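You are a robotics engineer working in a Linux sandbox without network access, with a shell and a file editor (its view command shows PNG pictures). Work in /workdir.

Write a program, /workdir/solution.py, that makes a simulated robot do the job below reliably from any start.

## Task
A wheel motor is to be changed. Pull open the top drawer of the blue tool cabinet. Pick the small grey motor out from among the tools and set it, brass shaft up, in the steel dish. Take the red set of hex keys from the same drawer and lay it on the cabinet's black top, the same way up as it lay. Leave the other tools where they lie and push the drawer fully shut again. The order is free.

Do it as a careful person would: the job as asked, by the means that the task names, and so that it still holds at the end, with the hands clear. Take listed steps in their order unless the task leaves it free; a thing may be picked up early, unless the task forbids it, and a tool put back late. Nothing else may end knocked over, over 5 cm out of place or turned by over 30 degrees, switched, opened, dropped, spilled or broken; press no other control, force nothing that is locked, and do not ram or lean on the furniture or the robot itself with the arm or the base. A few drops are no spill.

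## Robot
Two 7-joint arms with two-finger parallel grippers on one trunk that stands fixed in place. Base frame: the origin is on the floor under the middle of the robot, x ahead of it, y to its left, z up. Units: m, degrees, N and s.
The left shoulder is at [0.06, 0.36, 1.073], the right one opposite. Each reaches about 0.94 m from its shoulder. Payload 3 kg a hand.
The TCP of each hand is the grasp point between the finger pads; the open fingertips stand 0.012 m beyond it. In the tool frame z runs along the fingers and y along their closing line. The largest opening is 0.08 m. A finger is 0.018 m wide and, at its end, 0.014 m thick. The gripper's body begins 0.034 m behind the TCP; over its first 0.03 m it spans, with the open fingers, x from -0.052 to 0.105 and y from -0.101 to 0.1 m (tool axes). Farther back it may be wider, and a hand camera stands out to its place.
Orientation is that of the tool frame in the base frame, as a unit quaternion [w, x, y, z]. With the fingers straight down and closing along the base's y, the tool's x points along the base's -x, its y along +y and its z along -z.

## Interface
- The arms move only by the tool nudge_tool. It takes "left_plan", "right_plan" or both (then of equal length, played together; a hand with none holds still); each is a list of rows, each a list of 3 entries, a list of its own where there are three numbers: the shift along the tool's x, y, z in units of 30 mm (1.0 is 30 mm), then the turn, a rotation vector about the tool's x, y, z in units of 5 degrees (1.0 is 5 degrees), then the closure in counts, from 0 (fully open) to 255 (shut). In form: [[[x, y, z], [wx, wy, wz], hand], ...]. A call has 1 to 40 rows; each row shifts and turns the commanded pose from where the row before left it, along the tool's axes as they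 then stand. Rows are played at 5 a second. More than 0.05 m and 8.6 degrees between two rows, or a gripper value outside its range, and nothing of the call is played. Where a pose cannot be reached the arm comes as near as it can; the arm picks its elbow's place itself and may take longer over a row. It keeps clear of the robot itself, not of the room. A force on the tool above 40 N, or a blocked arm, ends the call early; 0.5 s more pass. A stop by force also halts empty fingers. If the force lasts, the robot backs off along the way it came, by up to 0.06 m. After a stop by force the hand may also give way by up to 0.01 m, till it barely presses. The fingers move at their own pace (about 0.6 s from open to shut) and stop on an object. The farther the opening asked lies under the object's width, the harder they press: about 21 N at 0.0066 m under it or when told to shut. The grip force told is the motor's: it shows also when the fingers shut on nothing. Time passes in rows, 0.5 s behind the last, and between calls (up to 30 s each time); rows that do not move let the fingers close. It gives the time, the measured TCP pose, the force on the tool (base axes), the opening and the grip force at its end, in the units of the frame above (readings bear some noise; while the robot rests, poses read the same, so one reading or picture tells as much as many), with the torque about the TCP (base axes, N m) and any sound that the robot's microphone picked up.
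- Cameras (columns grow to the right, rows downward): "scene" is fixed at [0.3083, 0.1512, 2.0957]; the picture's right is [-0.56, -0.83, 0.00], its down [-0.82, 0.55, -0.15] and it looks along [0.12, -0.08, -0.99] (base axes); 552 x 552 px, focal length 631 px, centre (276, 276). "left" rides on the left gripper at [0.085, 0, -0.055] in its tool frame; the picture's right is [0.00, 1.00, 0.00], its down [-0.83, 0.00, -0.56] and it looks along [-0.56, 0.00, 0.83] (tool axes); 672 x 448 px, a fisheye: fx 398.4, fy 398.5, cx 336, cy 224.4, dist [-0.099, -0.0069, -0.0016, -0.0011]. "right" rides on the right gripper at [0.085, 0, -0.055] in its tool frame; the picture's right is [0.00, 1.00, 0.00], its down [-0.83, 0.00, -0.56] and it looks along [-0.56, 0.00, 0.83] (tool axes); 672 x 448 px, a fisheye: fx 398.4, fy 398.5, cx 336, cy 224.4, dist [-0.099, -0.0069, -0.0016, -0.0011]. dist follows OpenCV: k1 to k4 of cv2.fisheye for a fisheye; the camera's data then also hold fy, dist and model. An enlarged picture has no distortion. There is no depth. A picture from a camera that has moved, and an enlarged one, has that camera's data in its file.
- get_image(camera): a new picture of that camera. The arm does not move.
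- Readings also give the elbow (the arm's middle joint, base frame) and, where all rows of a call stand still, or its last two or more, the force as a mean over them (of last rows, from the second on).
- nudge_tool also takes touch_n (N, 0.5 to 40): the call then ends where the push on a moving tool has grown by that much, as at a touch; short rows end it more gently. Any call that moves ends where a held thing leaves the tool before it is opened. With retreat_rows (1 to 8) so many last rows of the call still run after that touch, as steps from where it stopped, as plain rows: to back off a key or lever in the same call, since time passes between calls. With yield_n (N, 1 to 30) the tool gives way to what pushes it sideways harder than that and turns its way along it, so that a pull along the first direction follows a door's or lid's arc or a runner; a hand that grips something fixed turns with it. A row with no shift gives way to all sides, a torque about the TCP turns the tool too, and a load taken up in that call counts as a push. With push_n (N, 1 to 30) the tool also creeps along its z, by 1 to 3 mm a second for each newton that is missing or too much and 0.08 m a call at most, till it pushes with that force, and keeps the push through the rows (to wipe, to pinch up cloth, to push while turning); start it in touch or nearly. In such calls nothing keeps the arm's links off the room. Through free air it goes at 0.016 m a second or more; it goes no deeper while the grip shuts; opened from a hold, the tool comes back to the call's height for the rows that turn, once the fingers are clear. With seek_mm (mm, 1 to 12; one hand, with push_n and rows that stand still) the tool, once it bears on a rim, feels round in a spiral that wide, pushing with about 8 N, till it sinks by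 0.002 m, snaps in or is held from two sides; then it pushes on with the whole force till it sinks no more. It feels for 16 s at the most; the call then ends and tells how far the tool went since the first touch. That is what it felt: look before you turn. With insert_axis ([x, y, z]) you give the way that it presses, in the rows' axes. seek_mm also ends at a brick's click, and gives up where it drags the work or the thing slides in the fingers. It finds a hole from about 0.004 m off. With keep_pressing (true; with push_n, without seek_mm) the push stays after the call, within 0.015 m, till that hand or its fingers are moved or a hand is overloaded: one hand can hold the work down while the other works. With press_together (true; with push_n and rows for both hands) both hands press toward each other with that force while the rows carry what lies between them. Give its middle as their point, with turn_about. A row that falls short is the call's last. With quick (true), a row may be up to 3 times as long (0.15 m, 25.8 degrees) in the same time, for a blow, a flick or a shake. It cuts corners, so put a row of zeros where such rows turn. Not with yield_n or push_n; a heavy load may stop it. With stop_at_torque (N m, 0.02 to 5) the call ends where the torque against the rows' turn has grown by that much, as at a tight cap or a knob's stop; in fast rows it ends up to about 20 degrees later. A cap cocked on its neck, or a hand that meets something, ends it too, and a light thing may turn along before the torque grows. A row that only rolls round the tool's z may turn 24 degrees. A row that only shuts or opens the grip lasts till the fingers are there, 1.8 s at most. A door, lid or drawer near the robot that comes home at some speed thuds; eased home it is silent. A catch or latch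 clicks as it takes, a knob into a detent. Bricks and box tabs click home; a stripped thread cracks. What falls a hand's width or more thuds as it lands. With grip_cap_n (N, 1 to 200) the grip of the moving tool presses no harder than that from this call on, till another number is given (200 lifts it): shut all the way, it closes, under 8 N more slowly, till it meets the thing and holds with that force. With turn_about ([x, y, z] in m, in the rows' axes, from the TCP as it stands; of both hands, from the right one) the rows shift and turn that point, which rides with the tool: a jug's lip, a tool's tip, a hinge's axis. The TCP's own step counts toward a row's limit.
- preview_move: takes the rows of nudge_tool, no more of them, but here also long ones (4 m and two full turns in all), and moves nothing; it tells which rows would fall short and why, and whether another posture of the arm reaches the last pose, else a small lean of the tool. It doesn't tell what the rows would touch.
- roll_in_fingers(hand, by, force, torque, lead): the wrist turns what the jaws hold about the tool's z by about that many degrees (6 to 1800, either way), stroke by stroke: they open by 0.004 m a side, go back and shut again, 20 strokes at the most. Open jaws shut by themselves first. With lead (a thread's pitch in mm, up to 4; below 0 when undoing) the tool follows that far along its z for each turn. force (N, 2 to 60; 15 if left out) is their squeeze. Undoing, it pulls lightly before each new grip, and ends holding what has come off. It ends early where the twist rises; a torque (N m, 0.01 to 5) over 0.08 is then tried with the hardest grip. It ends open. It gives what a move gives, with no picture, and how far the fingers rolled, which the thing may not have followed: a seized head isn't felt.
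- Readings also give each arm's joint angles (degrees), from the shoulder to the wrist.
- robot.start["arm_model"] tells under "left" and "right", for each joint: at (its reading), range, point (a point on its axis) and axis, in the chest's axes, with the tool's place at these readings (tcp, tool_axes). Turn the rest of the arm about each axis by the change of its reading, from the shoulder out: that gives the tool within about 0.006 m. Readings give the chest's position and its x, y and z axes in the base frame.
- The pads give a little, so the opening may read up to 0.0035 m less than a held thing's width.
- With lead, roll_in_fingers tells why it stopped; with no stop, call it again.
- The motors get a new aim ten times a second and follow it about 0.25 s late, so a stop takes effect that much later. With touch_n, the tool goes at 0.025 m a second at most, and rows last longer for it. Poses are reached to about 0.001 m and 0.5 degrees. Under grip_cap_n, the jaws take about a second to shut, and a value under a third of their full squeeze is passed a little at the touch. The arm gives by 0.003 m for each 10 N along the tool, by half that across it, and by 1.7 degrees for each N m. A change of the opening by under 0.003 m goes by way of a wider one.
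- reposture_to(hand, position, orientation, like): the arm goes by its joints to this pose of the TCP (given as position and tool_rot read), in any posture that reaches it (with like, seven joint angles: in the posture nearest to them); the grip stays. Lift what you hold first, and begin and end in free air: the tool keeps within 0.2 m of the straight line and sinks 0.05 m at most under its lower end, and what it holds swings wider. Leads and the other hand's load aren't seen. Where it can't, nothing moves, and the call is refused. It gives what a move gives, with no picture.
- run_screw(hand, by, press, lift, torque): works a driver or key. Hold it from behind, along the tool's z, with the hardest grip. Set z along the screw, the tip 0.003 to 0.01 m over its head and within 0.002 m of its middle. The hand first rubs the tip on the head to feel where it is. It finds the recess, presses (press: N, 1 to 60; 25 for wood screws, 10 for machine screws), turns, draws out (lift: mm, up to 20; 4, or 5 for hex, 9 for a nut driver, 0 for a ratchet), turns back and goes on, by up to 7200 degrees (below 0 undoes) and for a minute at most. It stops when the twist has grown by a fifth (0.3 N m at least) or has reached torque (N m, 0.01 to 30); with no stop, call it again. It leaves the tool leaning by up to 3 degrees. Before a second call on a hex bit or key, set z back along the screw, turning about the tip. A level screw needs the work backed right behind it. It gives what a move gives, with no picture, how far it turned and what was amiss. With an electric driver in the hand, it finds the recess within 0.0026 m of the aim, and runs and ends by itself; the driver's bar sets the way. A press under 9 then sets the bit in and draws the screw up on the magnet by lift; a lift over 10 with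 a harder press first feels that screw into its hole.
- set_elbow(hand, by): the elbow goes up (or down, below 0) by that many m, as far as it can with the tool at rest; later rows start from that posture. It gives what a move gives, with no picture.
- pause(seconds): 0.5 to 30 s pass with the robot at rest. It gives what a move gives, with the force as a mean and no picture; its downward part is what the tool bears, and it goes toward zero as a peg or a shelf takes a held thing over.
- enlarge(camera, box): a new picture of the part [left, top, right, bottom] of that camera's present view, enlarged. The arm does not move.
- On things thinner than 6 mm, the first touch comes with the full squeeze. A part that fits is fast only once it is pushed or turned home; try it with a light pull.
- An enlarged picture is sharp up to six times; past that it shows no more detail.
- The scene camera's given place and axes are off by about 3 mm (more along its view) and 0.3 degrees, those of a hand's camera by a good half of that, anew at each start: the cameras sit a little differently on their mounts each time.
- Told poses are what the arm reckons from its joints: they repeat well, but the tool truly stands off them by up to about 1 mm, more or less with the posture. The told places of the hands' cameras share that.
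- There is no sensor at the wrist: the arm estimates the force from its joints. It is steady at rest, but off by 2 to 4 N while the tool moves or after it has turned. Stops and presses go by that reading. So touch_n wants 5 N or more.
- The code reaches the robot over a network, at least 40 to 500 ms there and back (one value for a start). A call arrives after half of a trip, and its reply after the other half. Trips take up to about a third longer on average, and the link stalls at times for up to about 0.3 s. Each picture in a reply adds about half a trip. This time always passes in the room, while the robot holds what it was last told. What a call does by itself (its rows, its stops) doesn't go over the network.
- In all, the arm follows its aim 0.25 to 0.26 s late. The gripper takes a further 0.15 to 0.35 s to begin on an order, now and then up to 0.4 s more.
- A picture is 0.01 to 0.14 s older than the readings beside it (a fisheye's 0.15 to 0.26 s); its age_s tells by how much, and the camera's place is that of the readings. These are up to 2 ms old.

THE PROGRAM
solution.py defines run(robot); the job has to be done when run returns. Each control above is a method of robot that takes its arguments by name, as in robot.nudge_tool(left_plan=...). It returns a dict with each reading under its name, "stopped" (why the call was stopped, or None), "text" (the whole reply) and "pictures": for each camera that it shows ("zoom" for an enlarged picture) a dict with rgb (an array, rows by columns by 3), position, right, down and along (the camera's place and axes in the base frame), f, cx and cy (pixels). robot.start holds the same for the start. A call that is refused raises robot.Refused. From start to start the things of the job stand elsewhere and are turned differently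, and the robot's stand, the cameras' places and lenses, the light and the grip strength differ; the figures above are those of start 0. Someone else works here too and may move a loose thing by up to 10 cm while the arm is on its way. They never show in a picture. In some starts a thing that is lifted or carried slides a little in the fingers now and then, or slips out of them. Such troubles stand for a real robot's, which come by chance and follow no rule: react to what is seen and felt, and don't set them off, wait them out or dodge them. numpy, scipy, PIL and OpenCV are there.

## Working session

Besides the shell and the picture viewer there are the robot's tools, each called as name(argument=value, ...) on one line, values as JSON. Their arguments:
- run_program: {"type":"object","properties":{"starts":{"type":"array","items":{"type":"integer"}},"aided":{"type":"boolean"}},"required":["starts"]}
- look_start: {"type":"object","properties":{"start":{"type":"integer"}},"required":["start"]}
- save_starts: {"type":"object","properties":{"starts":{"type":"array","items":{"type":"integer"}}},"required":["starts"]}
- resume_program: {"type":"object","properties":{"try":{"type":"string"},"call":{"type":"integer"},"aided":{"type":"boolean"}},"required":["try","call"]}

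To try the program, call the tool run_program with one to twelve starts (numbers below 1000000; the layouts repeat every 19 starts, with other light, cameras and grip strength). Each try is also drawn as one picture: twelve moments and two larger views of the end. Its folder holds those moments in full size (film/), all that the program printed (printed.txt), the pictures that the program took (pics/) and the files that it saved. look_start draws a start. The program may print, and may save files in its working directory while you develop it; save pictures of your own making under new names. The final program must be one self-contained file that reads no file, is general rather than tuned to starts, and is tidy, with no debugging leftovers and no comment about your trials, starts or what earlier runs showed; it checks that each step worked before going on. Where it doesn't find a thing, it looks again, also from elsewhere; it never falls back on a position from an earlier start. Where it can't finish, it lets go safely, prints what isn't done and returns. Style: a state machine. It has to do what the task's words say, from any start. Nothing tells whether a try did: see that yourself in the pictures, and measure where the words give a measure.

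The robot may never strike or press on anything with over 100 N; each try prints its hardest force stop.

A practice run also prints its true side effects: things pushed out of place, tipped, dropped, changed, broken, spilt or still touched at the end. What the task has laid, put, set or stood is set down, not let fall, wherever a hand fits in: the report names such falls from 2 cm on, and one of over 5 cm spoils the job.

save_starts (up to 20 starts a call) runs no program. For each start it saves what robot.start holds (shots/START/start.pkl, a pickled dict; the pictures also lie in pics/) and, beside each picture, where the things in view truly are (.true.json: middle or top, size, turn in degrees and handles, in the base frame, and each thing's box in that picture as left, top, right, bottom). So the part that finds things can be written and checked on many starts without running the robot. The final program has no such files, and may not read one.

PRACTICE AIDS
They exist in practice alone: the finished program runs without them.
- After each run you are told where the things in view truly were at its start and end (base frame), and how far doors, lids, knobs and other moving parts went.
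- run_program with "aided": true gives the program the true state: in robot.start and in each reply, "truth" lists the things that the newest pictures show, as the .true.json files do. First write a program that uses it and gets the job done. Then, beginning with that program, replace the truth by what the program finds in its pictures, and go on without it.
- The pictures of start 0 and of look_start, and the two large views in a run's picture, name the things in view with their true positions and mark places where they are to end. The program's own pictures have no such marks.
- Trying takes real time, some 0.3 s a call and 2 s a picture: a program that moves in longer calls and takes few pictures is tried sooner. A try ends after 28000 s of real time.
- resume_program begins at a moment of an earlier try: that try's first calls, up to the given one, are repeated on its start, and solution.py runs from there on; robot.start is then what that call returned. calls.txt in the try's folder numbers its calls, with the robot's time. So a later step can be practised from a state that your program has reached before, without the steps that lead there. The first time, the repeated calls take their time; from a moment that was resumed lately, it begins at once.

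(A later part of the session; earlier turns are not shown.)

```bash
cd /workdir && cat src/b_shapes.py src/c_vision.py
```

```text
# ---------------------------------------------------------------- shapes

@dataclass(eq=False)
class Shape:
    """A thing as painted convex pieces, in its own frame with z up."""
    name: str
    pieces: list            # (paint, corners); the first paint is the one searched for
    rests: list             # its own direction that points up, for each way it can lie
    grips: tuple = ()       # (its axis to close the fingers along, width, point to hold)
    grip_play: float = 0.0  # how far beside that point it may be held

    def __post_init__(self):
        self.corners = np.vstack([corners for _, corners in self.pieces])
        self.radius = np.linalg.norm(self.corners, axis=1).max()
        self.lows = np.array([corners.min(0) for _, corners in self.pieces])
        self.highs = np.array([corners.max(0) for _, corners in self.pieces])
        ends = np.cumsum([len(corners) for _, corners in self.pieces])
        self.spans = [(paint, slice(end - len(corners), end)) for (paint, corners), end in zip(self.pieces, ends)]

    def far_to_near(self, eye):
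        """Paint and corner numbers of the pieces, in the order to draw them for an eye."""
        parted = self.highs[:, None] <= self.lows[None] + 1e-6
        level = (self.highs[:, None] + self.lows[None]) / 2
        side = parted * np.sign(eye - level)
        behind = (side - side.transpose(1, 0, 2))
        covered = (behind > 0).any(2) & ~(behind < 0).any(2)
        depth = np.zeros(len(self.pieces))
        for _ in self.pieces:
            depth = (covered * (depth + 1)).max(1)
        return [self.spans[index] for index in np.argsort(-depth, kind="stable")]

    def resting(self, rest, x, y, yaw, support):
        """Its pose when it lies that way up on a level surface."""
        up = unit(rest)
        return pose([x, y, support - (self.corners @ up).min()], turn("z", yaw) @ turn_by(swing(up, UP)))


MOTOR = Shape(
    "motor",
    [("green", np.vstack([box((-0.0228, 0.0228), (-0.023, 0.023), (0.005, 0.007)),
                          box((-0.021, 0.021), (-0.025, 0.025), (0.005, 0.007))])),
     ("dark", drum(0.022, (-0.013, 0.005), y=0.003)),
     ("white", box((-0.009, 0.009), (-0.023, -0.0165), (0.007, 0.013))),
     ("dark", drum(0.008, (0.007, 0.012), y=0.003)),
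     ("yellow", drum(0.004, (0.012, 0.024), y=0.003, sides=8))],
    rests=[(0, 0, 1), (1, 0, 0.05), (-1, 0, 0.05), (0, -1, 0), (0, 1, 0.33),
           (0.67, 0, -0.74), (-0.67, 0, -0.74), (0, -0.69, -0.73), (0, 0.45, -0.89)],
    grips=((0, 0.0455, (0, 0.003, 0)), (1, 0.050, (0, 0, 0))),
    grip_play=0.006)

KEYS = Shape(
    "hex key set",
    [("red", box((-0.0525, 0.0525), (0.0125, 0.018), (-0.014, 0.014))),
     ("red", box((-0.0525, 0.0525), (-0.018, -0.0125), (-0.014, 0.014))),
     ("red", box((-0.026, 0.026), (-0.0125, 0.0125), (-0.014, -0.005))),
     ("green", box((-0.048, 0.009), (0.006, 0.0105), (0.005, 0.010))),
     ("white", box((-0.048, 0.017), (0.001, 0.006), (0.005, 0.010))),
     ("blue", box((-0.048, 0.025), (-0.0047, 0.001), (0.005, 0.010))),
     ("yellow", box((-0.048, 0.034), (-0.0125, -0.0047), (0.004, 0.011)))],
    rests=[(0, 0, 1), (0, 1, 0), (0, -1, 0), (0, 0, -1), (1, 0, 0), (-1, 0, 0)],
    grips=((1, 0.036, (0, 0, 0)), (2, 0.028, (0, 0, 0))),
    grip_play=0.022)

TAPE = Shape(
    "tape measure",
    [("blue", drum(0.0255, (0.0145, 0.018), x=-0.002)[:, [0, 2, 1]]),
     ("blue", drum(0.0255, (-0.018, -0.0145), x=-0.002)[:, [0, 2, 1]]),
     ("dark", box((-0.012, 0.010), (0.018, 0.020), (-0.022, 0.022))),
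     ("dark", box((-0.020, 0.016), (-0.0185, -0.018), (-0.012, 0.012))),
     ("dark", np.vstack([drum(0.0335, (-0.0145, 0.0145), x=-0.002)[:, [0, 2, 1]],
                         box((-0.035, 0.035), (-0.0145, 0.0145), (-0.0335,))])),
     ("blue", np.array([(x, y, z) for y in (-0.0075, 0.0075)
                        for x, z in ((0.012, 0.031), (0.016, 0.035), (0.029, 0.022), (0.026, 0.019))]))],
    rests=[(0, 0, 1)])

DISH = Shape("dish", [("steel", drum(DISH_RADIUS, (MAT_Z - DISH_RIM_Z, 0.0), sides=24))], rests=[(0, 0, 1)])

# The gripper in the tool frame, without its fingers.
HAND = np.vstack([
    skin((-0.020, 0.020), (-0.102, 0.102), (-0.064, -0.034), 0.0105),   # body, lower part
    skin((-0.024, 0.024), (-0.102, 0.102), (-0.105, -0.080), 0.026),    # body, upper part
    skin((-0.053, -0.030), (-0.017, 0.017), (-0.081, -0.045), 0.012),   # housing on its back
    skin((0.076, 0.109), (-0.013, 0.013), (-0.083, -0.049), 0.012),     # camera
    box((0.035, 0.055), (-0.006, 0.006), (-0.072,)),                    # camera bracket
    box((-0.07, -0.04), (-0.08, -0.05), (-0.10,)),                      # grip on the wrist
    drum(0.047, (-0.11, -0.15, -0.22, -0.29))])                         # wrist


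def finger_boxes(opening):
    """Tip and root of each finger, as x, y and z ranges in the tool frame."""
    for side in (-1, 1):
        for half, inner, outer, zs in ((0.009, 0.0, 0.0155, (-0.007, FINGERTIP)),
                                       (0.010, 0.006, 0.021, (-0.016, -0.008)),
                                       (0.011, 0.012, 0.027, (-0.034, -0.018))):
            yield (-half, half), sorted(side * (opening / 2 + y) for y in (inner, outer)), zs


def finger_points(opening):
    return np.vstack([skin(*ranges, 0.011) for ranges in finger_boxes(opening)])


# ---------------------------------------------------------------- pictures

PAINTS = ("dark", "green", "red", "yellow", "blue", "white", "steel")
SURE, PLAUSIBLE = 0.55, 0.25  # qualities of a fit
GLIMPSE = 3e-4                # m^2; less of a thing than this tells nothing


class View:
    """One picture with its camera. `blind` lists convex bodies that block part of it."""

    def __init__(self, picture, blind=()):
        self.camera = picture
        self.origin = np.array(picture["position"], float)
        self.axes = Rotation.from_matrix(
            np.column_stack([picture[key] for key in ("right", "down", "along")])).as_matrix()
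        self.rgb = cv2.GaussianBlur(np.asarray(picture["rgb"], np.float32), (0, 0), 0.7)
        self.open = np.full(self.rgb.shape[:2], 255, np.uint8)
        if picture.get("model") == "fisheye":
            rows, columns = np.indices(self.open.shape)
            self.open[np.hypot(columns - picture["cx"], rows - picture["cy"]) > 0.88 * picture["f"]] = 0
        for body in blind:
            self.open = self.without(body, 12).open
        grey = self.rgb.mean(2)[self.open > 0]
        dull = grey[(grey > 18) & (grey < 85)]
        self.black = float(np.median(dull)) if dull.size else 40.0

    def without(self, body, border=5):
        """The same view with a convex body, and so many pixels round it, out of sight."""
        other = copy(self)
        other.open = self.open.copy()
        outline = cv2.convexHull(self.project(body).astype(np.int32))
        cv2.fillConvexPoly(other.open, outline, 0)
        cv2.polylines(other.open, [outline], True, 0, 2 * border)
        return other

    def project(self, points):
        camera = self.camera
        x, y, z = np.moveaxis((points - self.origin) @ self.axes, -1, 0)
        if camera.get("model") == "fisheye":
            off = np.maximum(np.hypot(x, y), 1e-9)
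            angle = np.minimum(np.arctan2(off, z), 1.3)
            scale = angle * np.polyval([*camera["dist"][::-1], 1.0], angle ** 2) / off
        else:
            scale = 1 / np.maximum(z, 1e-3)
        return np.stack([camera["cx"] + camera["f"] * x * scale,
                         camera["cy"] + camera.get("fy", camera["f"]) * y * scale], -1)

    def sample(self, grid):
        """Colours seen at a two-dimensional grid of points, and which of them are in sight."""
        pixels = self.project(grid).astype(np.float32)
        return (cv2.remap(self.rgb, pixels, None, cv2.INTER_LINEAR),
                cv2.remap(self.open, pixels, None, cv2.INTER_NEAREST) > 0)

    def paints(self, grid):
        """How much each point looks like each paint (0 to 1), and which points are in sight."""
        rgb, seen = self.sample(grid)
        r, g, b = np.moveaxis(np.log(rgb + 8), -1, 0)
        light = rgb.mean(-1) / self.black
        lit = ramp(rgb.max(-1), 14, 24)
        found = {
            "green": ramp(g - (r + b) / 2, 0.10, 0.22) * ramp(g - r, -0.10, 0.0) * lit,
            "red": ramp(r + b - 2 * g, 0.15, 0.35) * ramp(r - g, 0.35, 0.60) * lit,
            "yellow": ramp(g - b, 0.40, 0.60) * ramp(r - g, 0.0, 0.12) * ramp(light, 0.9, 1.4),
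            "blue": ramp(b - r, 0.03, 0.25) * ramp(b - g, -0.03, 0.08) * lit,
            "white": ramp(light, 2.2, 3.2) * ramp(r - b, 0.8, 0.55),
            "steel": ramp(light, 1.6, 2.2) * ramp(b - r, 0.45, 0.25),
        }
        return {paint: share * seen for paint, share in found.items()}, seen


class Patch:
    """The part of a view round one place, ready to be compared with a shape."""
    SIZE = 150

    def __init__(self, view, centre, half_width, relief=None):
        self.origin = view.origin
        along = unit(centre - view.origin)
        right = unit(np.cross(view.axes[:, 1], along))
        self.axes = np.column_stack([right, np.cross(along, right), along])
        ticks = np.linspace(-half_width, half_width, self.SIZE)
        grid = centre + ticks[None, :, None] * self.axes[:, 0] + ticks[:, None, None] * self.axes[:, 1]
        self.cell = ticks[1] - ticks[0]
        self.focal = np.linalg.norm(centre - view.origin) / self.cell
        found, seen = view.paints(grid)
        if relief is not None:
            seen &= ~relief.hides(view.origin, grid, centre[2] + 0.025)
        votes = {paint: 1.6 * share - 0.6 for paint, share in found.items()}
        votes["green"] = np.maximum(votes["green"], 0.8 * found["white"] - 0.6)  # glare on the board
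        self.votes = np.stack([votes.get(paint, 0.0) * seen for paint in PAINTS], -1).astype(np.float32).ravel()
        self.seen = seen.ravel()

    def compare(self, shape, frame):
        """Summed votes for the shape in this pose, and the painted area in sight (both m^2)."""
        eye = (self.origin - frame[:3, 3]) @ frame[:3, :3]
        local = (carry(frame, shape.corners) - self.origin) @ self.axes
        pixels = local[:, :2] / np.maximum(local[:, 2:], 0.01) * self.focal + (self.SIZE - 1) / 2
        pixels = np.round(pixels * 16).astype(np.int32)
        drawing = np.zeros((self.SIZE, self.SIZE), np.uint8)
        for paint, span in shape.far_to_near(eye):
            cv2.fillConvexPoly(drawing, cv2.convexHull(pixels[span]), PAINTS.index(paint), shift=4)
        painted = np.flatnonzero(drawing.ravel() > 0)
        votes = self.votes[painted * len(PAINTS) + drawing.ravel()[painted]].sum()
        return np.array([votes, np.count_nonzero(self.seen[painted])]) * self.cell ** 2


@dataclass
class Sighting:
    pose: np.ndarray
    score: float    # m^2 of agreeing picture
    area: float     # m^2 in sight, which is the best possible score

    @property
    def quality(self):
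        return self.score / max(self.area, GLIMPSE)

    @property
    def merit(self):
        return self.score * abs(self.quality)


def judge(shape, patches, frame):
    return Sighting(frame, *sum(patch.compare(shape, frame) for patch in patches))


def settle(shape, patches, frame, shifts, turns, steps=(4, 2, 1, 0.5)):
    """Climb to the pose that fits best, shifting and turning along the given axes only."""
    per_mm = np.degrees(0.001 / shape.radius)
    moves = [(0.001 * np.asarray(axis), np.zeros(3)) for axis in shifts]
    moves += [(np.zeros(3), per_mm * np.asarray(axis)) for axis in turns]
    best = judge(shape, patches, frame)
    for step in steps:
        trials = [(size * shift, turn_by(size * spin)) for shift, spin in moves for size in (step, -step)]
        for _ in range(12):
            before = best
            for shift, spin in trials:
                trial = judge(shape, patches, pose(best.pose[:3, 3] + shift, spin @ best.pose[:3, :3]))
                if trial.score > best.score:
                    best = trial
            if best is before:
                break
    return best


def settle_level(shape, patches, frame, steps=(4, 2, 1, 0.5)):
    return settle(shape, patches, frame, np.eye(3)[:2], [UP], steps)


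def patches_round(shape, views, centre, relief):
    return [Patch(view, np.array(centre), shape.radius + 0.028, relief) for view in views]


def fit_lying(shape, patches, spot, support, rest):
    """The best pose near a spot for the shape lying one way up."""
    rough = [judge(shape, patches, shape.resting(rest, *spot[:2], yaw, support)) for yaw in range(0, 360, 20)]
    rough.sort(key=lambda sighting: -sighting.score)
    finer = [settle_level(shape, patches, sighting.pose, (6, 3)) for sighting in rough[:6]]
    return settle_level(shape, patches, max(finer, key=lambda sighting: sighting.score).pose, (2, 1, 0.5))


def fit_held(shape, view, tool, hold):
    """How a thing sits in the fingers now, in the tool frame; it may have slid or swung there."""
    starts = [tool @ pose([0, 0, 0], turn("y", angle)) @ shifted(hold, -sunk * tool[2, :3])
              for sunk in (0.0, 0.008) for angle in range(-60, 61, 10)]
    patches = patches_round(shape, [view], (tool @ hold)[:3, 3], None)
    starts.sort(key=lambda frame: -judge(shape, patches, frame).merit)
    fits = [settle(shape, patches, frame, tool[:3, :3].T, tool[:3, 1:3].T) for frame in starts[:4]]
    best = max(fits, key=lambda sighting: sighting.merit)
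    moved = best.quality > SURE and not near(best.pose, tool @ hold, 0.008, 8)
    return np.linalg.inv(tool) @ best.pose if moved else hold


def peaks(image, count, spacing):
    """Row, column and value of the highest peaks of an image."""
    image = image.astype(np.float32)
    for _ in range(count):
        _, value, _, (column, row) = cv2.minMaxLoc(image)
        yield row, column, value
        cv2.circle(image, (column, row), int(spacing), -1.0, -1)


def find(shape, views, area, relief=None, spots=3):
    """Search a level area for the shape; None if nothing there looks like it."""
    grid = area.grid(shape.resting(shape.rests[0], 0, 0, 0, area.z)[2, 3], cell=0.003)
    width = int(1.5 * shape.radius / 0.003) | 1
    disc = cv2.getStructuringElement(cv2.MORPH_ELLIPSE, (width, width)).astype(np.float32)
    heat = np.max([cv2.filter2D(view.paints(grid)[0][shape.pieces[0][0]], -1, disc / disc.sum(),
                                borderType=cv2.BORDER_CONSTANT) for view in views], 0)
    heat = cv2.GaussianBlur(heat, (0, 0), width / 6) * (area.inset(grid) > 0.01)
    places = [(grid[row, column], patches_round(shape, views, grid[row, column], relief))
              for row, column, value in peaks(heat, spots, width) if value > 0.015]
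    best = None
    for rests in (shape.rests[:1], shape.rests[1:]):
        for (spot, patches), rest in product(places, rests):
            sighting = fit_lying(shape, patches, spot, area.support(spot), rest)
            if area.inset(sighting.pose[:3, 3]) > 0.008 and (best is None or sighting.merit > best.merit):
                best = sighting
        if best is not None and best.quality > SURE:
            break
    return best if best is not None and best.quality > PLAUSIBLE else None


def find_dish(views, area):
    """The dish's pose, or None. It mirrors its surroundings, so only its rim is looked for."""
    cell, sides = 0.001, 48
    grid = area.grid(DISH_RIM_Z - 0.0015, cell)
    contrast = in_sight = 0
    for view in views:
        rgb, seen = view.sample(grid)
        light = np.where(seen, np.log(rgb[..., :2].mean(-1) + 8), np.nan)
        for outward in drum(1 / cell, (0,), sides=sides)[:, :2]:
            rim, beyond = (np.roll(light, -np.round(outward * radius).astype(int), (0, 1))
                           for radius in (DISH_RADIUS - 0.001, DISH_RADIUS + 0.003))
            contrast += np.nan_to_num(np.tanh(2.5 * (rim - beyond)))
            in_sight += np.isfinite(rim - beyond)
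    row, column, quality = next(peaks(cv2.GaussianBlur(contrast / np.maximum(in_sight, sides / 2), (0, 0), 0.8), 1, 1))
    return at_height(pose(grid[row, column]), DISH_RIM_Z) if quality > 0.45 else None
```

```bash
cd /workdir && cat src/d_cabinet.py src/e_scene.py src/g_plan.py
```

```text
# ---------------------------------------------------------------- the cabinet

@dataclass
class Area:
    """A level rectangle in the cabinet's frame on which things lie."""
    cabinet: np.ndarray
    us: tuple
    half_width: float
    z: float
    dish: np.ndarray = None

    def grid(self, z, cell):
        us, vs = np.arange(*self.us, cell), np.arange(-self.half_width, self.half_width, cell)
        return carry(self.cabinet, np.stack(np.broadcast_arrays(us[:, None], vs[None], z), -1))

    def inset(self, points):
        """How far inside the edges points lie."""
        u, v, _ = np.moveaxis(carry(np.linalg.inv(self.cabinet), points), -1, 0)
        return np.minimum(np.minimum(u - self.us[0], self.us[1] - u), self.half_width - abs(v))

    def support(self, point):
        in_dish = self.dish is not None and np.linalg.norm(point[:2] - self.dish[:2]) < DISH_RADIUS
        return DISH_FLOOR_Z if in_dish else self.z


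def guess_cabinet(view):
    """A rough frame of the cabinet: the dark rectangle in a blue border."""
    cell, best = 0.005, (-np.inf, None)
    rows, columns = round((MAT_U[1] - MAT_U[0]) / cell), round(2 * MAT_V / cell)
    inside = np.pad(np.ones((rows, columns), np.float32), 3)
    for yaw in range(-24, 25, 3):
        area = Area(pose([0, 0, 0], turn("z", yaw)), (0.25, 1.45), 0.9, MAT_Z)
        grid = area.grid(RIM_Z, cell)
        rgb, seen = view.sample(grid)
        blue = view.paints(grid)[0]["blue"].astype(np.float32)
        dark = ((rgb.mean(-1) < 1.6 * view.black) * seen * (1 - blue)).astype(np.float32)
        score = (cv2.matchTemplate(dark, inside / inside.sum(), cv2.TM_CCORR)
                 + cv2.matchTemplate(blue, (1 - inside) / (1 - inside).sum(), cv2.TM_CCORR))
        row, column, value = next(peaks(score, 1, 1))
        if value > best[0]:
            corner = grid[row + 3, column + 3] * [1, 1, 0]
            best = value, pose(corner + turn("z", yaw) @ [-MAT_U[0], MAT_V, 0], turn("z", yaw))
    return best[1]


def find_cabinet(view):
    """The cabinet's frame, from the edges between its black top and blue rim; None if unsure."""
    frame = guess_cabinet(view)
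    across = np.arange(-0.016, 0.016, 0.0005)
    for _ in range(2):
        eye = carry(np.linalg.inv(frame), view.origin)
        marks = []
        for axis, level, outward in ((0, MAT_U[0], -1), (0, MAT_U[1], 1), (1, -MAT_V, -1), (1, MAT_V, 1)):
            low, high = MAT_U if axis else (-MAT_V, MAT_V)
            grid = np.zeros((50, len(across), 3))
            grid[..., axis] = level + outward * across
            grid[..., 1 - axis] = np.linspace(low + 0.02, high - 0.02, 50)[:, None]
            grid[..., 2] = RIM_Z if (eye[axis] - level) * outward > 0 else MAT_Z
            rgb, seen = view.sample(carry(frame, grid))
            blueness = rgb[..., 2] - rgb[..., 0]
            for line, values in zip(grid[seen.all(1)], blueness[seen.all(1)]):
                base = np.median(values[:10])
                if base < 4 and values.max() > max(base + 12, 6):
                    marks.append((line[np.argmax(values > (base + values.max()) / 2)], axis, level))
        if len(marks) < 40:
            return None
        points, axes, levels = (np.array(column) for column in zip(*marks))
        weights = np.where(levels == MAT_U[1], 0.3, 1.0)

        def misfit(change):
            local = (points - [change[0], change[1], 0]) @ turn("z", change[2])
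            return (local[np.arange(len(axes)), axes] - levels) * weights

        fit = least_squares(misfit, np.zeros(3), loss="soft_l1", f_scale=0.001, x_scale=[1, 1, 200])
        frame = frame @ pose([fit.x[0], fit.x[1], 0], turn("z", fit.x[2]))
    agree = abs(fit.fun) < 0.004
    return frame if (agree & (levels == MAT_U[0])).sum() >= 25 and (agree & (axes == 1)).sum() >= 15 else None


class Relief:
    """What stands in and on the cabinet, as footprints by height."""
    CELL, CORNER, SHAPE = 0.0015, np.array([-0.54, -0.51]), (740, 680)

    def __init__(self, cabinet, travel):
        self.to_local = np.linalg.inv(cabinet)
        self.masks, self.distances = {}, {}
        blocks = [(TRAY_Z, (-travel, CASE_U[0]), (-CASE_V, CASE_V)),
                  (WALL_Z, (PANEL_U[0] - travel, TRAY_U - travel), (-TRAY_V, TRAY_V)),
                  (PANEL_Z, (-travel, PANEL_U[1] - travel), (-CASE_V, CASE_V)),
                  (MAT_Z, CASE_U, (-CASE_V, CASE_V)),
                  (RIM_Z, (CASE_U[0], MAT_U[0]), (-CASE_V, CASE_V))]
        for side in (-1, 1):
            blocks += [(WALL_Z, (PANEL_U[0] - travel, CASE_U[0]), (side * TRAY_V, side * (TRAY_V + 0.02))),
                       (RIM_Z, CASE_U, (side * MAT_V, side * CASE_V))]
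        for z, us, vs in blocks:
            self.add(z, carry(cabinet, box(us, vs, (z,))))

    def cells(self, points):
        return (carry(self.to_local, points)[..., :2] - self.CORNER) / self.CELL

    def index(self, points):
        cells = np.clip(np.round(self.cells(points)).astype(int), 0, np.array(self.SHAPE) - 1)
        return cells[..., 0] * self.SHAPE[1] + cells[..., 1]

    def add(self, z, points):
        """Add the convex footprint of some points, standing up to height z."""
        mask = self.masks.setdefault(round(z, 3), np.zeros(self.SHAPE, np.uint8))
        outline = cv2.convexHull(np.round(self.cells(points)[:, ::-1] * 16).astype(np.int32))
        cv2.fillConvexPoly(mask, outline, 1, shift=4)
        self.distances.pop(round(z, 3), None)

    def add_dish(self, frame):
        inner, outer = (carry(frame, drum(radius, (0.0,), sides=24)) for radius in (DISH_RADIUS - 0.005, DISH_RADIUS))
        self.add(DISH_FLOOR_Z, inner)
        for index in range(24):
            self.add(DISH_RIM_Z, np.vstack([ring[[index - 1, index]] for ring in (inner, outer)]))

    def add_shape(self, shape, frame):
        points = carry(frame, shape.corners)
        top = points[:, 2].max()
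        for drop, below in ((0.0, 0.009), (0.007, 0.018), (0.016, 1.0)):
            self.add(top - drop, points[points[:, 2] > top - below])

    def hides(self, eye, points, above):
        """Which points are hidden from the eye by something higher than `above`."""
        hidden = np.zeros(points.shape[:-1], bool)
        for z, mask in self.masks.items():
            if above < z < eye[2]:
                share = (eye[2] - z) / np.maximum(eye[2] - points[..., 2:], 1e-3)
                hidden |= mask.ravel()[self.index(eye + (points - eye) * share)] > 0
        return hidden

    def clearance(self, points, above=0.0, up_to=np.inf, limit=0.05):
        """Least distance of each set of points from all that has its top between these heights."""
        index, heights = self.index(points), points[..., 2].astype(np.float32)
        least, lowest = np.full(points.shape[:-2], limit), max(above, heights.min() - limit)
        for z, mask in self.masks.items():
            if not lowest < z <= up_to:
                continue
            if z not in self.distances:
                outside, inside = (cv2.distanceTransform(m, cv2.DIST_L2, 5) for m in (1 - mask, mask))
                self.distances[z] = (outside - inside).ravel() * np.float32(self.CELL)
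            beside, over = self.distances[z][index], heights - np.float32(z)
            apart = np.where((beside > 0) & (over > 0), np.hypot(beside, over), np.maximum(beside, over))
            least = np.minimum(least, apart.min(-1))
        return least


def painted(views, grid, paints):
    """Where on a grid all the views that have it in sight show one of these paints."""
    shown, denied = np.zeros((2,) + grid.shape[:2], bool)
    for view in views:
        found, seen = view.paints(grid)
        mask = np.max([found[paint] for paint in paints], 0) > 0.5
        shown |= mask
        denied |= seen & (cv2.dilate(mask.astype(np.uint8), np.ones((3, 3), np.uint8)) == 0)
    return (shown & ~denied).astype(np.uint8)


def blobs(mask, grid, least_width, bridge=1):
    """The grid points of each blob that is so many cells wide, after bridging gaps along v."""
    mask = cv2.morphologyEx(mask, cv2.MORPH_OPEN, np.ones((least_width, least_width), np.uint8))
    mask = cv2.morphologyEx(mask, cv2.MORPH_CLOSE, np.ones((1, bridge), np.uint8))
    count, labels = cv2.connectedComponents(mask)
    return [grid[labels == label] for label in range(1, count)]


class Scene:
    """What is known of the cabinet and the things in and on it."""

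    def __init__(self, cabinet):
        self.cabinet = cabinet
        self.travel = 0.0   # of the top drawer
        self.poses = {}     # by shape, of the things whose place is known
        self.others = []    # (height, footprint) of everything else

    @property
    def tray(self):
        return Area(self.cabinet, (TRAY_U - self.travel, CASE_U[0] + 0.02), TRAY_V, TRAY_Z)

    @property
    def top(self):
        dish = self.poses.get(DISH)
        return Area(self.cabinet, MAT_U, MAT_V, MAT_Z, None if dish is None else dish[:3, 3])

    def local(self, points):
        return carry(np.linalg.inv(self.cabinet), points)

    def relief(self, without=None):
        relief = Relief(self.cabinet, self.travel)
        for z, footprint in self.others:
            relief.add(z, footprint)
        for shape, frame in self.poses.items():
            if shape is DISH:
                relief.add_dish(frame)
            elif shape is not without:
                relief.add_shape(shape, frame)
        return relief

    def survey(self, top_views, tray_views):
        """Forget where things were, and find them in these pictures."""
        self.poses, self.others = {}, []
        bare = self.relief()
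        self.sight_dish(top_views)
        for shape in (KEYS, MOTOR, TAPE):
            sightings = [find(shape, top_views, self.top) if shape is not TAPE else None,
                         find(shape, tray_views, self.tray, bare) if tray_views else None]
            best = max(filter(None, sightings), key=lambda sighting: sighting.merit, default=None)
            if best is not None:
                self.poses[shape] = best.pose
                top_views, tray_views = (self.blank(views, shape) for views in (top_views, tray_views))
        self.map_others(self.blank(top_views, DISH), tray_views)

    def sight_dish(self, views):
        """Note where the dish is, if these pictures show it."""
        frame = find_dish(views, Area(self.cabinet, (0.0, CASE_U[1] + 0.03), CASE_V + 0.03, MAT_Z))
        if frame is not None:
            self.poses[DISH] = frame
        return frame is not None

    def blank(self, views, shape):
        if shape not in self.poses:
            return views
        return [view.without(carry(self.poses[shape], shape.corners)) for view in views]

    def map_others(self, top_views, tray_views):
        margin = 6  # cells along the edges, where rims and walls show
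        grid = self.top.grid(MAT_Z + 0.01, 0.003)[margin:-margin, margin:-margin]
        self.others += [(BINDER_Z, blob) for blob in blobs(painted(top_views, grid, ["blue"]), grid, 10)]
        self.others += [(ODDMENTS_Z, blob) for blob in blobs(
            painted(top_views, grid, ["steel", "red", "green"]), grid, 4)]
        if tray_views:
            grid = self.tray.grid(TRAY_Z + 0.018, 0.003)[margin:-margin, margin:-margin]
            handles = blobs(painted(tray_views, grid, ["red", "yellow"]), grid, 3, bridge=25)
            metal = blobs(painted(tray_views, grid, ["white"]), grid, 2, bridge=5)
            self.others += [(TOOLS_Z, blob) for blob in handles + metal]

    def resight(self, shape, view):
        """The thing's pose by a new picture (the known one if out of sight); None if it has gone."""
        frame = self.poses[shape]
        patches = patches_round(shape, [view], frame[:3, 3], self.relief(without=shape))
        if judge(shape, patches, frame).area < 2 * GLIMPSE:
            return frame
        sighting = settle_level(shape, patches, frame)
        return sighting.pose if sighting.quality > PLAUSIBLE and near(sighting.pose, frame, 0.015, 15) else None

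    def is_placed(self, part):
        """Whether the motor stands in the dish, or the key set lies on the top, the right way up."""
        frame = self.poses.get(part)
        if frame is None or tilt(frame) > 15 or frame[2, 3] < MAT_Z:
            return False
        in_dish = self.top.support(frame[:3, 3]) == DISH_FLOOR_Z
        return in_dish if part is MOTOR else not in_dish and self.top.inset(carry(frame, part.corners)).min() > 0


# ---------------------------------------------------------------- choosing grasps and places

DETOUR = 6.0  # cost of setting a part down on the way, to take it again


@dataclass
class Choice:
    """A pose for a hand, at which it takes a part or sets it down."""
    arm: Arm
    tool: np.ndarray
    cost: float
    hold: np.ndarray = None     # the part's pose in the tool frame
    width: float = 0.0          # of the part between the fingers
    opening: float = 0.0        # of the fingers to get round it
    final: bool = True          # whether a part set down there is where it should be


def crowding(relief, tools, points, floor=0.0):
    """Cost of tool poses for how near these points come to things above a floor.

    It is infinite where they run into anything tall; low things may be brushed at a price."""
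    costs, split = [], max(floor + 0.03, TOOLS_Z)
    for first in range(0, len(tools), 250):
        placed = carry(tools[first:first + 250], points)
        tall, low = relief.clearance(placed, split), relief.clearance(placed, floor + 0.002, split)
        costs.append(np.where(tall > 0.002, 4 * ramp(tall, 0.010, 0.002) ** 2, np.inf) + 8 * ramp(low, 0.006, -0.010))
    return np.concatenate(costs)


def grasp_poses(part, frame, axis, point, side, skew, pitch):
    """Variants of one way to take the part, with their costs."""
    offsets, rises, rolls = box(np.linspace(-1, 1, 5), (0.004, 0.008, 0.012, 0.015), (-8, -4, 0, 4, 8)).T
    closing = turn("z", skew) @ (side * frame[:3, axis])
    across = unit(np.cross(UP, closing))
    level = np.column_stack([across, closing, np.cross(across, closing)])
    tools = pose(carry(frame, point) + np.outer(offsets * part.grip_play, across) + np.outer(rises, UP),
                 level @ turn("x", rolls[:, None]) @ turn("y", pitch))
    costs = (0.8 * offsets ** 2 + 1.2 * ramp(rises, 0.004, 0.015) ** 2 + 0.2 * abs(rolls)
             + (pitch / 35) ** 2 + 0.13 * abs(skew))
    return tools, costs


def grasps(arms, part, frame, relief, skews, failed):
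    """The best variant of each way to take the part, for each arm that can."""
    floor = carry(frame, part.corners)[:, 2].min()
    low, high = part.corners.min(0) - 0.004, part.corners.max(0) + 0.004
    ways = []
    for (rank, (axis, width, point)), side, skew, pitch in product(
            enumerate(part.grips), (1, -1), skews, range(-40, 41, 10)):
        if abs(frame[2, axis]) > 0.4:
            continue
        opening = min((width + 0.018 * abs(np.sin(np.radians(skew)))) / np.cos(np.radians(skew)) + 0.015, FULL_OPENING)
        fingers = finger_points(opening)
        tools, costs = grasp_poses(part, frame, axis, point, side, skew, pitch)
        hand = carry(np.linalg.inv(frame) @ tools, HAND)
        costs += 0.5 * rank + crowding(relief, tools, HAND) + crowding(relief, tools, fingers, floor)
        costs += sum(3.0 * near(tools, tool, 0.02, 25) for tool in failed)
        costs[((hand > low) & (hand < high)).all(2).any(1)] = np.inf
        costs[carry(tools, np.vstack([fingers, HAND]))[..., 2].min(1) < floor + 0.003] = np.inf
        best = np.argmin(costs)
        if np.isfinite(costs[best]):
            ways.append((tools[best], costs[best], squared(tools[best], frame, axis), width, opening))
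    for arm in arms if ways else ():
        tools = np.array([way[0] for way in ways])
        strains = np.maximum(arm.solve(tools)[1], arm.solve(at_height(tools, CLEAR_Z))[1])
        for (tool, cost, *rest), strain in zip(ways, strains):
            if np.isfinite(strain):
                yield Choice(arm, tool, cost + strain + gap(tool, arm.pose)[1] / 400, *rest)


def squared(tool, frame, axis):
    """The part's pose in the tool frame once the fingers have turned that axis of it into line."""
    hold = np.linalg.inv(tool) @ frame
    closing = hold[:3, axis] * np.sign(hold[1, axis])
    return pose(hold[:3, 3], turn_by(swing(closing, [0.0, 1.0, 0.0])) @ hold[:3, :3])


def free_spot(arm, scene, relief):
    """A place on the top with room all round it, within easy reach."""
    spots = scene.top.grid(MAT_Z, 0.01).reshape(-1, 3)
    room = np.minimum(relief.clearance(spots[:, None], RIM_Z, limit=0.14), scene.top.inset(spots) + 0.03)
    return spots[np.argmax(room - 0.25 * np.maximum(np.linalg.norm(spots - arm.shoulder, axis=1), 0.65))]


def set_down_at(spots, grasp, part, like, scene, relief):
    """The best way to stand a held part on one of these spots (the first is preferred), or None."""
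    arm = grasp.arm
    yaws = range(0, 360, 15)
    frames = np.array([part.resting(UP, spot[0], spot[1], yaw, scene.top.support(spot))
                       for spot in spots for yaw in yaws])
    tools = frames @ np.linalg.inv(grasp.hold)
    costs = np.repeat(np.arange(len(spots)), len(yaws)) + gap(tools, like)[1] / 150
    costs += np.maximum(arm.solve(tools)[1], arm.solve(at_height(tools, CLEAR_Z + 0.01))[1])
    usable = np.isfinite(costs)
    if not usable.any():
        return None
    tools, costs = tools[usable], costs[usable] + crowding(relief, tools[usable], HAND)
    costs += 3 * ramp(relief.clearance(carry(tools, HAND), CLEAR_Z), 0.035, 0.005)
    best = np.argmin(costs)
    return Choice(arm, tools[best], costs[best]) if np.isfinite(costs[best]) else None


def choose_place(grasp, part, like, scene, relief):
    """Where to set a held part down: at its goal, or else on the top for another grasp."""
    if part is MOTOR and DISH in scene.poses:
        middle = scene.poses[DISH][:3, 3]
        nearer = middle + 0.01 * unit((grasp.arm.shoulder - middle) * [1, 1, 0])
        place = set_down_at([middle, nearer], grasp, part, like, scene, relief)
        if place is not None:
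            return place
    place = set_down_at([free_spot(grasp.arm, scene, relief)], grasp, part, like, scene, relief)
    if place is not None and part is MOTOR:
        place.cost, place.final = place.cost + DETOUR, False
    return place


def choose_grasp(arms, part, scene, failed):
    """The grasp that is cheapest together with its set-down, or None."""
    relief = scene.relief(without=part)
    best, least = None, np.inf
    for skews in ((0,), (-10, 10), (-20, 20), (-30, 30)):
        if least < 1.0 + 0.13 * skews[-1]:
            break
        for grasp in sorted(grasps(arms, part, scene.poses[part], relief, skews, failed), key=lambda one: one.cost):
            if grasp.cost >= least:
                break
            place = choose_place(grasp, part, grasp.tool, scene, relief)
            if place is not None and grasp.cost + place.cost < least:
                best, least = grasp, grasp.cost + place.cost
    return best


def route(arm, start, goal, scene, relief):
    """Poses for carrying a part toward the top: low, not over other tools, and turned in good time."""
    (u0, _, _), (_, v1, _) = scene.local([start[:3, 3], goal[:3, 3]])

    def way(lane, u):
        bends = [(u, lane, 0.0)] * int(u0 < 0) + [(0.06, lane, 0.0)]
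        corners = np.vstack([start[:2, 3], carry(scene.cabinet, bends)[:, :2], goal[:2, 3]])
        return corners, np.append(0, np.cumsum(np.linalg.norm(np.diff(corners, axis=0), axis=1)))

    def along(corners, lengths, marks, z):
        return np.column_stack([*(np.interp(marks, lengths, values) for values in corners.T), np.full(len(marks), z)])

    def risk(corners, lengths):
        track = along(corners, lengths, np.arange(0, lengths[-1] + 0.005, 0.01), TRAY_Z + 0.01)[:, None]
        tools, tall = (ramp(relief.clearance(track, z, PANEL_Z, 0.1), 0.09, 0.0) for z in (TRAY_Z, WALL_Z))
        return (1 + 2 * tools + 4 * tall + 20 * ramp(relief.clearance(track, CLEAR_Z, limit=0.2), 0.15, 0.1)).sum()

    corners, lengths = min((way(lane, u0 + ahead) for lane in v1 + np.arange(-0.3, 0.3, 0.02)
                            for ahead in (-0.04, 0.0, 0.04, 0.08)), key=lambda one: risk(*one))
    turns = arm.path(start, pose(start[:3, 3], goal[:3, :3]), STEADY, at_least=int(lengths[-2] / STEADY) + 2)
    spots = along(corners, lengths, np.linspace(0, lengths[-2], len(turns) + 1), 0.0)
    spots[:, 2] = np.interp(scene.local(spots)[:, 0], (-0.20, -0.11), (CLEAR_Z - 0.06, CLEAR_Z))
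    return [*pose(spots, np.array([start, *turns])[:, :3, :3]), goal]


def choose_viewpoint(arm, target, like, relief):
    """A pose from which the hand's camera sees a point from near by, as steeply as it can."""
    yaws, slants = box(range(0, 360, 15), (0, 20, 40, 50)).T
    rotations = np.array([hand_rotation(yaw, slant - 22) for yaw, slant in zip(yaws, slants)])
    tools = pose(target - rotations @ (CAMERA + turn("y", -22) @ UP * 0.25), rotations)
    costs = slants / 15 + gap(tools, like)[1] / 100 + arm.solve(tools)[1]
    costs[relief.clearance(carry(tools, HAND)) < 0.04] = np.inf
    if not np.isfinite(costs).any():
        raise Trouble("no viewpoint is within reach")
    return tools[np.argmin(costs)]
```

```bash
cd /workdir && awk '/== shut_drawer/{f=1} f' runs/014_start6/log.txt | grep -v NOTE | head -22 | cut -c1-230; echo; grep -v NOTE runs/014_start6/log.txt | head -30 | cut -c1-200
```

```text
== shut_drawer
    #92 199s nudge l n17 [0.2827, 0.6621, 1.2731] ypr 55 -0 0 F [3.0, 0.5, -1.5] op 0.0796 0.1 J [-10, -38, -29, 119, -17, 95, 19]  
    #93 202s repos l n0 [0.2808, 0.6602, 1.2727] ypr 55 0 -0 F [2.4, 1.7, -1.8] op 0.0796 0.0 J [-52, -32, -1, 120, -1, 92, 2]  
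    #95 207s nudge r n15 [0.4487, -0.1195, 1.2008] ypr -0 -0 0 F [-0.4, -1.9, -2.1] op 0.08 0.1 J [-27, -30, 47, 119, 22, 84, 13]  
    #96 209s repos r n0 [0.4501, -0.1198, 1.1997] ypr 0 0 -0 F [0.3, -1.0, -0.3] op 0.08 0.0 J [32, -19, 0, 120, 0, 79, 32]  
    #98 212s nudge r n1 [0.45, -0.1198, 1.1998] ypr 0 0 -0 F [0.6, -0.6, -0.4] op 0.0 23.5 J [32, -19, 0, 120, 0, 79, 32]  
    #99 218s nudge r n25 [0.2022, 0.1199, 1.0812] ypr 86 0 -85 F [-2.5, -0.1, -3.8] op 0.0 23.7 J [63, 4, 36, 133, -82, 94, 47]  
    #100 220s nudge r n6 [0.2019, 0.1205, 0.9177] ypr 86 0 -85 F [-5.6, -0.5, -2.5] op 0.0 23.5 J [69, 28, 30, 129, -88, 100, 66]  
    #101 237s nudge l n40 T15 [0.4277, 0.3509, 1.0703] ypr 75 -0 -48 F [1.3, -0.4, 0.3] op 0.0796 0.1 J [-19, -53, 29, 172, 83, 27, 16]  
    #102 243s nudge l n30 T15 [0.4806, 0.2391, 0.9964] ypr 82 -0 -66 F [2.9, -0.1, 3.0] op 0.0796 0.0 J [-44, -53, 79, 159, 163, 26, -20]  
    #103 249s nudge l n24 T22 [0.4806, 0.2391, 0.9963] ypr 82 -0 -66 F [-0.4, -0.2, -0.2] op 0.0796 0.1 J [-44, -53, 79, 159, 163, 26, -20]  
    #104 250s nudge r n1 [0.2006, 0.1203, 0.9179] ypr 86 0 -85 F [-5.5, 0.8, -3.6] op 0.0 23.0 J [67, 29, 31, 129, -89, 101, 66]  
    #105 252s nudge r n14 [0.2011, 0.1202, 1.0558] ypr 88 0 -85 F [-3.8, -0.4, -3.2] op 0.0 23.3 J [64, 7, 35, 133, -83, 95, 50]  
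    #107 254s nudge r n9 [0.223, 0.1195, 1.0618] ypr 88 0 -85 F [-4.2, 0.4, -4.0] op 0.0 23.8 J [62, 6, 34, 134, -84, 93, 49]  
SHUT_DRAWER: the right hand did not get there (out of reach)
== recover
    #109 257s nudge r n1 [0.2228, 0.12, 1.0619] ypr 88 0 -85 F [-4.2, 1.6, -4.2] op 0.0602 0.1 J [62, 6, 34, 134, -84, 93, 50]  
    #110 258s nudge r n4 [0.205, 0.1204, 1.0607] ypr 88 0 -85 F [-4.9, 0.9, -3.3] op 0.0602 0.1 J [63, 7, 35, 133, -83, 94, 50]  
    #111 259s nudge r n10 [0.2052, 0.1204, 1.0609] ypr 88 0 -85 F [-5.0, 1.0, -3.4] op 0.0602 0.1 J [63, 7, 35, 133, -83, 94, 50]  
    #113 261s nudge r n9 [0.216, 0.1197, 1.0643] ypr 88 0 -85 F [-5.2, -0.8, -3.2] op 0.0602 0.0 J [62, 6, 34, 134, -84, 93, 49]  
RECOVER: the right hand did not get there (out of reach)
== recover

== find_cabinet
    #1 4s nudge l n14 [0.28, 0.6603, 1.2733] ypr 55 -0 -0 F [1.7, 0.0, 1.0] op 0.08 0.1 J [-16, -37, -26, 119, -15, 94, 17]  
    #2 5s repos l n0 [0.2804, 0.66, 1.2727] ypr 55 0 -0 F [1.8, -1.2, 3.2] op 0.08 0.0 J [-52, -32, -1, 120, -1, 92, 2]  
    #4 9s nudge r n9 [0.4989, 0.0605, 1.27] ypr -0 5 -0 F [-0.6, -2.1, -3.9] op 0.08 0.0 J [22, 9, 26, 79, -8, 89, 48]  
    #6 get_image {'camera': 'right'}
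  cabinet err [-0.8  0.2] yaw -0.09 travel 0.0000 0.0
== feel_handle
    #7 14s nudge r n5 [0.4512, -0.119, 1.1996] ypr 0 0 0 F [0.6, -0.7, -2.0] op 0.08 0.1 J [14, -19, 16, 120, 5, 79, 27]  
    #8 16s repos r n0 [0.4497, -0.1199, 1.2002] ypr -0 0 0 F [0.5, -1.7, -2.0] op 0.08 0.0 J [32, -19, 0, 120, 0, 79, 32]  
    #10 19s nudge r n1 [0.4497, -0.1199, 1.2002] ypr -0 0 0 F [0.5, -1.7, -1.6] op 0.0 23.4 J [32, -19, 0, 120, 0, 79, 32]  
    #11 24s nudge r n18 [0.5614, 0.1188, 1.0784] ypr 93 -0 -85 F [-4.7, -0.6, -7.3] op 0.0 23.4 J [42, 17, 13, 115, -114, 63, 44]  
    #12 25s nudge r n6 [0.5616, 0.1181, 0.9151] ypr 93 -0 -85 F [-3.6, 0.3, -6.0] op 0.0 23.4 J [45, 35, 11, 112, -121, 72, 58]  
    #13 30s nudge r n27 T7 [0.5826, 0.1182, 0.9148] ypr 94 -0 -85 F [-1.6, -0.6, -0.5] op 0.0 23.2 J [44, 37, 11, 109, -122, 70, 57] STOP stopped in row 17 (right hand): the force on the tool changed 
    #14 31s nudge r n4 [0.5633, 0.1192, 0.9165] ypr 87 0 -85 F [0.1, -2.3, -1.3] op 0.0 23.6 J [45, 36, 11, 112, -121, 72, 59]  
  cabinet err [-0.1  0.2] yaw -0.09 travel 0.0000 -0.0
== open_drawer
    #15 32s nudge r n1 [0.5633, 0.1192, 0.9161] ypr 87 0 -85 F [0.2, -1.5, -0.6] op 0.0604 0.0 J [45, 36, 11, 112, -121, 72, 58]  
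    #16 34s nudge r n4 [0.6011, 0.1188, 0.9157] ypr 86 0 -85 F [-2.0, -0.1, -2.6] op 0.0604 0.1 J [43, 38, 10, 106, -123, 69, 57]  
    #17 35s nudge r n1 [0.6012, 0.1187, 0.9158] ypr 88 0 -85 F [-1.9, -0.1, -1.9] op 0.0253 30.2 J [43, 38, 10, 106, -123, 69, 57]  
    #18 42s nudge r n31 [0.2406, 0.1188, 0.9162] ypr 91 -0 -86 F [0.9, -0.2, 0.8] op 0.0249 29.8 J [66, 28, 28, 130, -93, 99, 65]  
    #19 44s nudge r n1 [0.2404, 0.1198, 0.9172] ypr 89 0 -85 F [-1.4, -0.2, 1.8] op 0.0599 0.0 J [65, 27, 28, 131, -93, 97, 65]  
    #20 46s nudge r n6 [0.2057, 0.1195, 0.9173] ypr 89 0 -85 F [-0.4, -1.0, -0.1] op 0.0599 0.1 J [68, 28, 30, 130, -89, 100, 66]  
    #21 50s nudge r n14 [0.5397, 0.118, 1.1505] ypr 89 0 -85 F [-2.2, -0.2, 1.3] op 0.0599 0.1 J [41, 9, 15, 116, -108, 61, 37]  
    #22 54s nudge r n16 [0.4518, -0.12, 1.1996] ypr -0 0 0 F [4.8, -0.7, 2.5] op 0.0599 0.1 J [28, -19, 3, 120, 1, 79, 30]  
  cabinet err [0.4 0.2] yaw -0.09 travel 0.3606 0.3605
== survey
    #23 56s nudge r n4 [0.4506, 0.0385, 1.2001] ypr -0 -20 0 F [4.4, -0.3, 2.8] op 0.08 0.2 J [32, 10, 9, 86, 12, 99, 42]  
    #25 get_image {'camera': 'right'}
    #26 60s nudge r n5 [0.4473, -0.1384, 1.2007] ypr -0 -20 -0 F [3.6, -1.8, 4.1] op 0.08 0.0 J [24, -9, 2, 107, 9, 100, 26]  
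    #28 get_image {'camera': 'right'}
```

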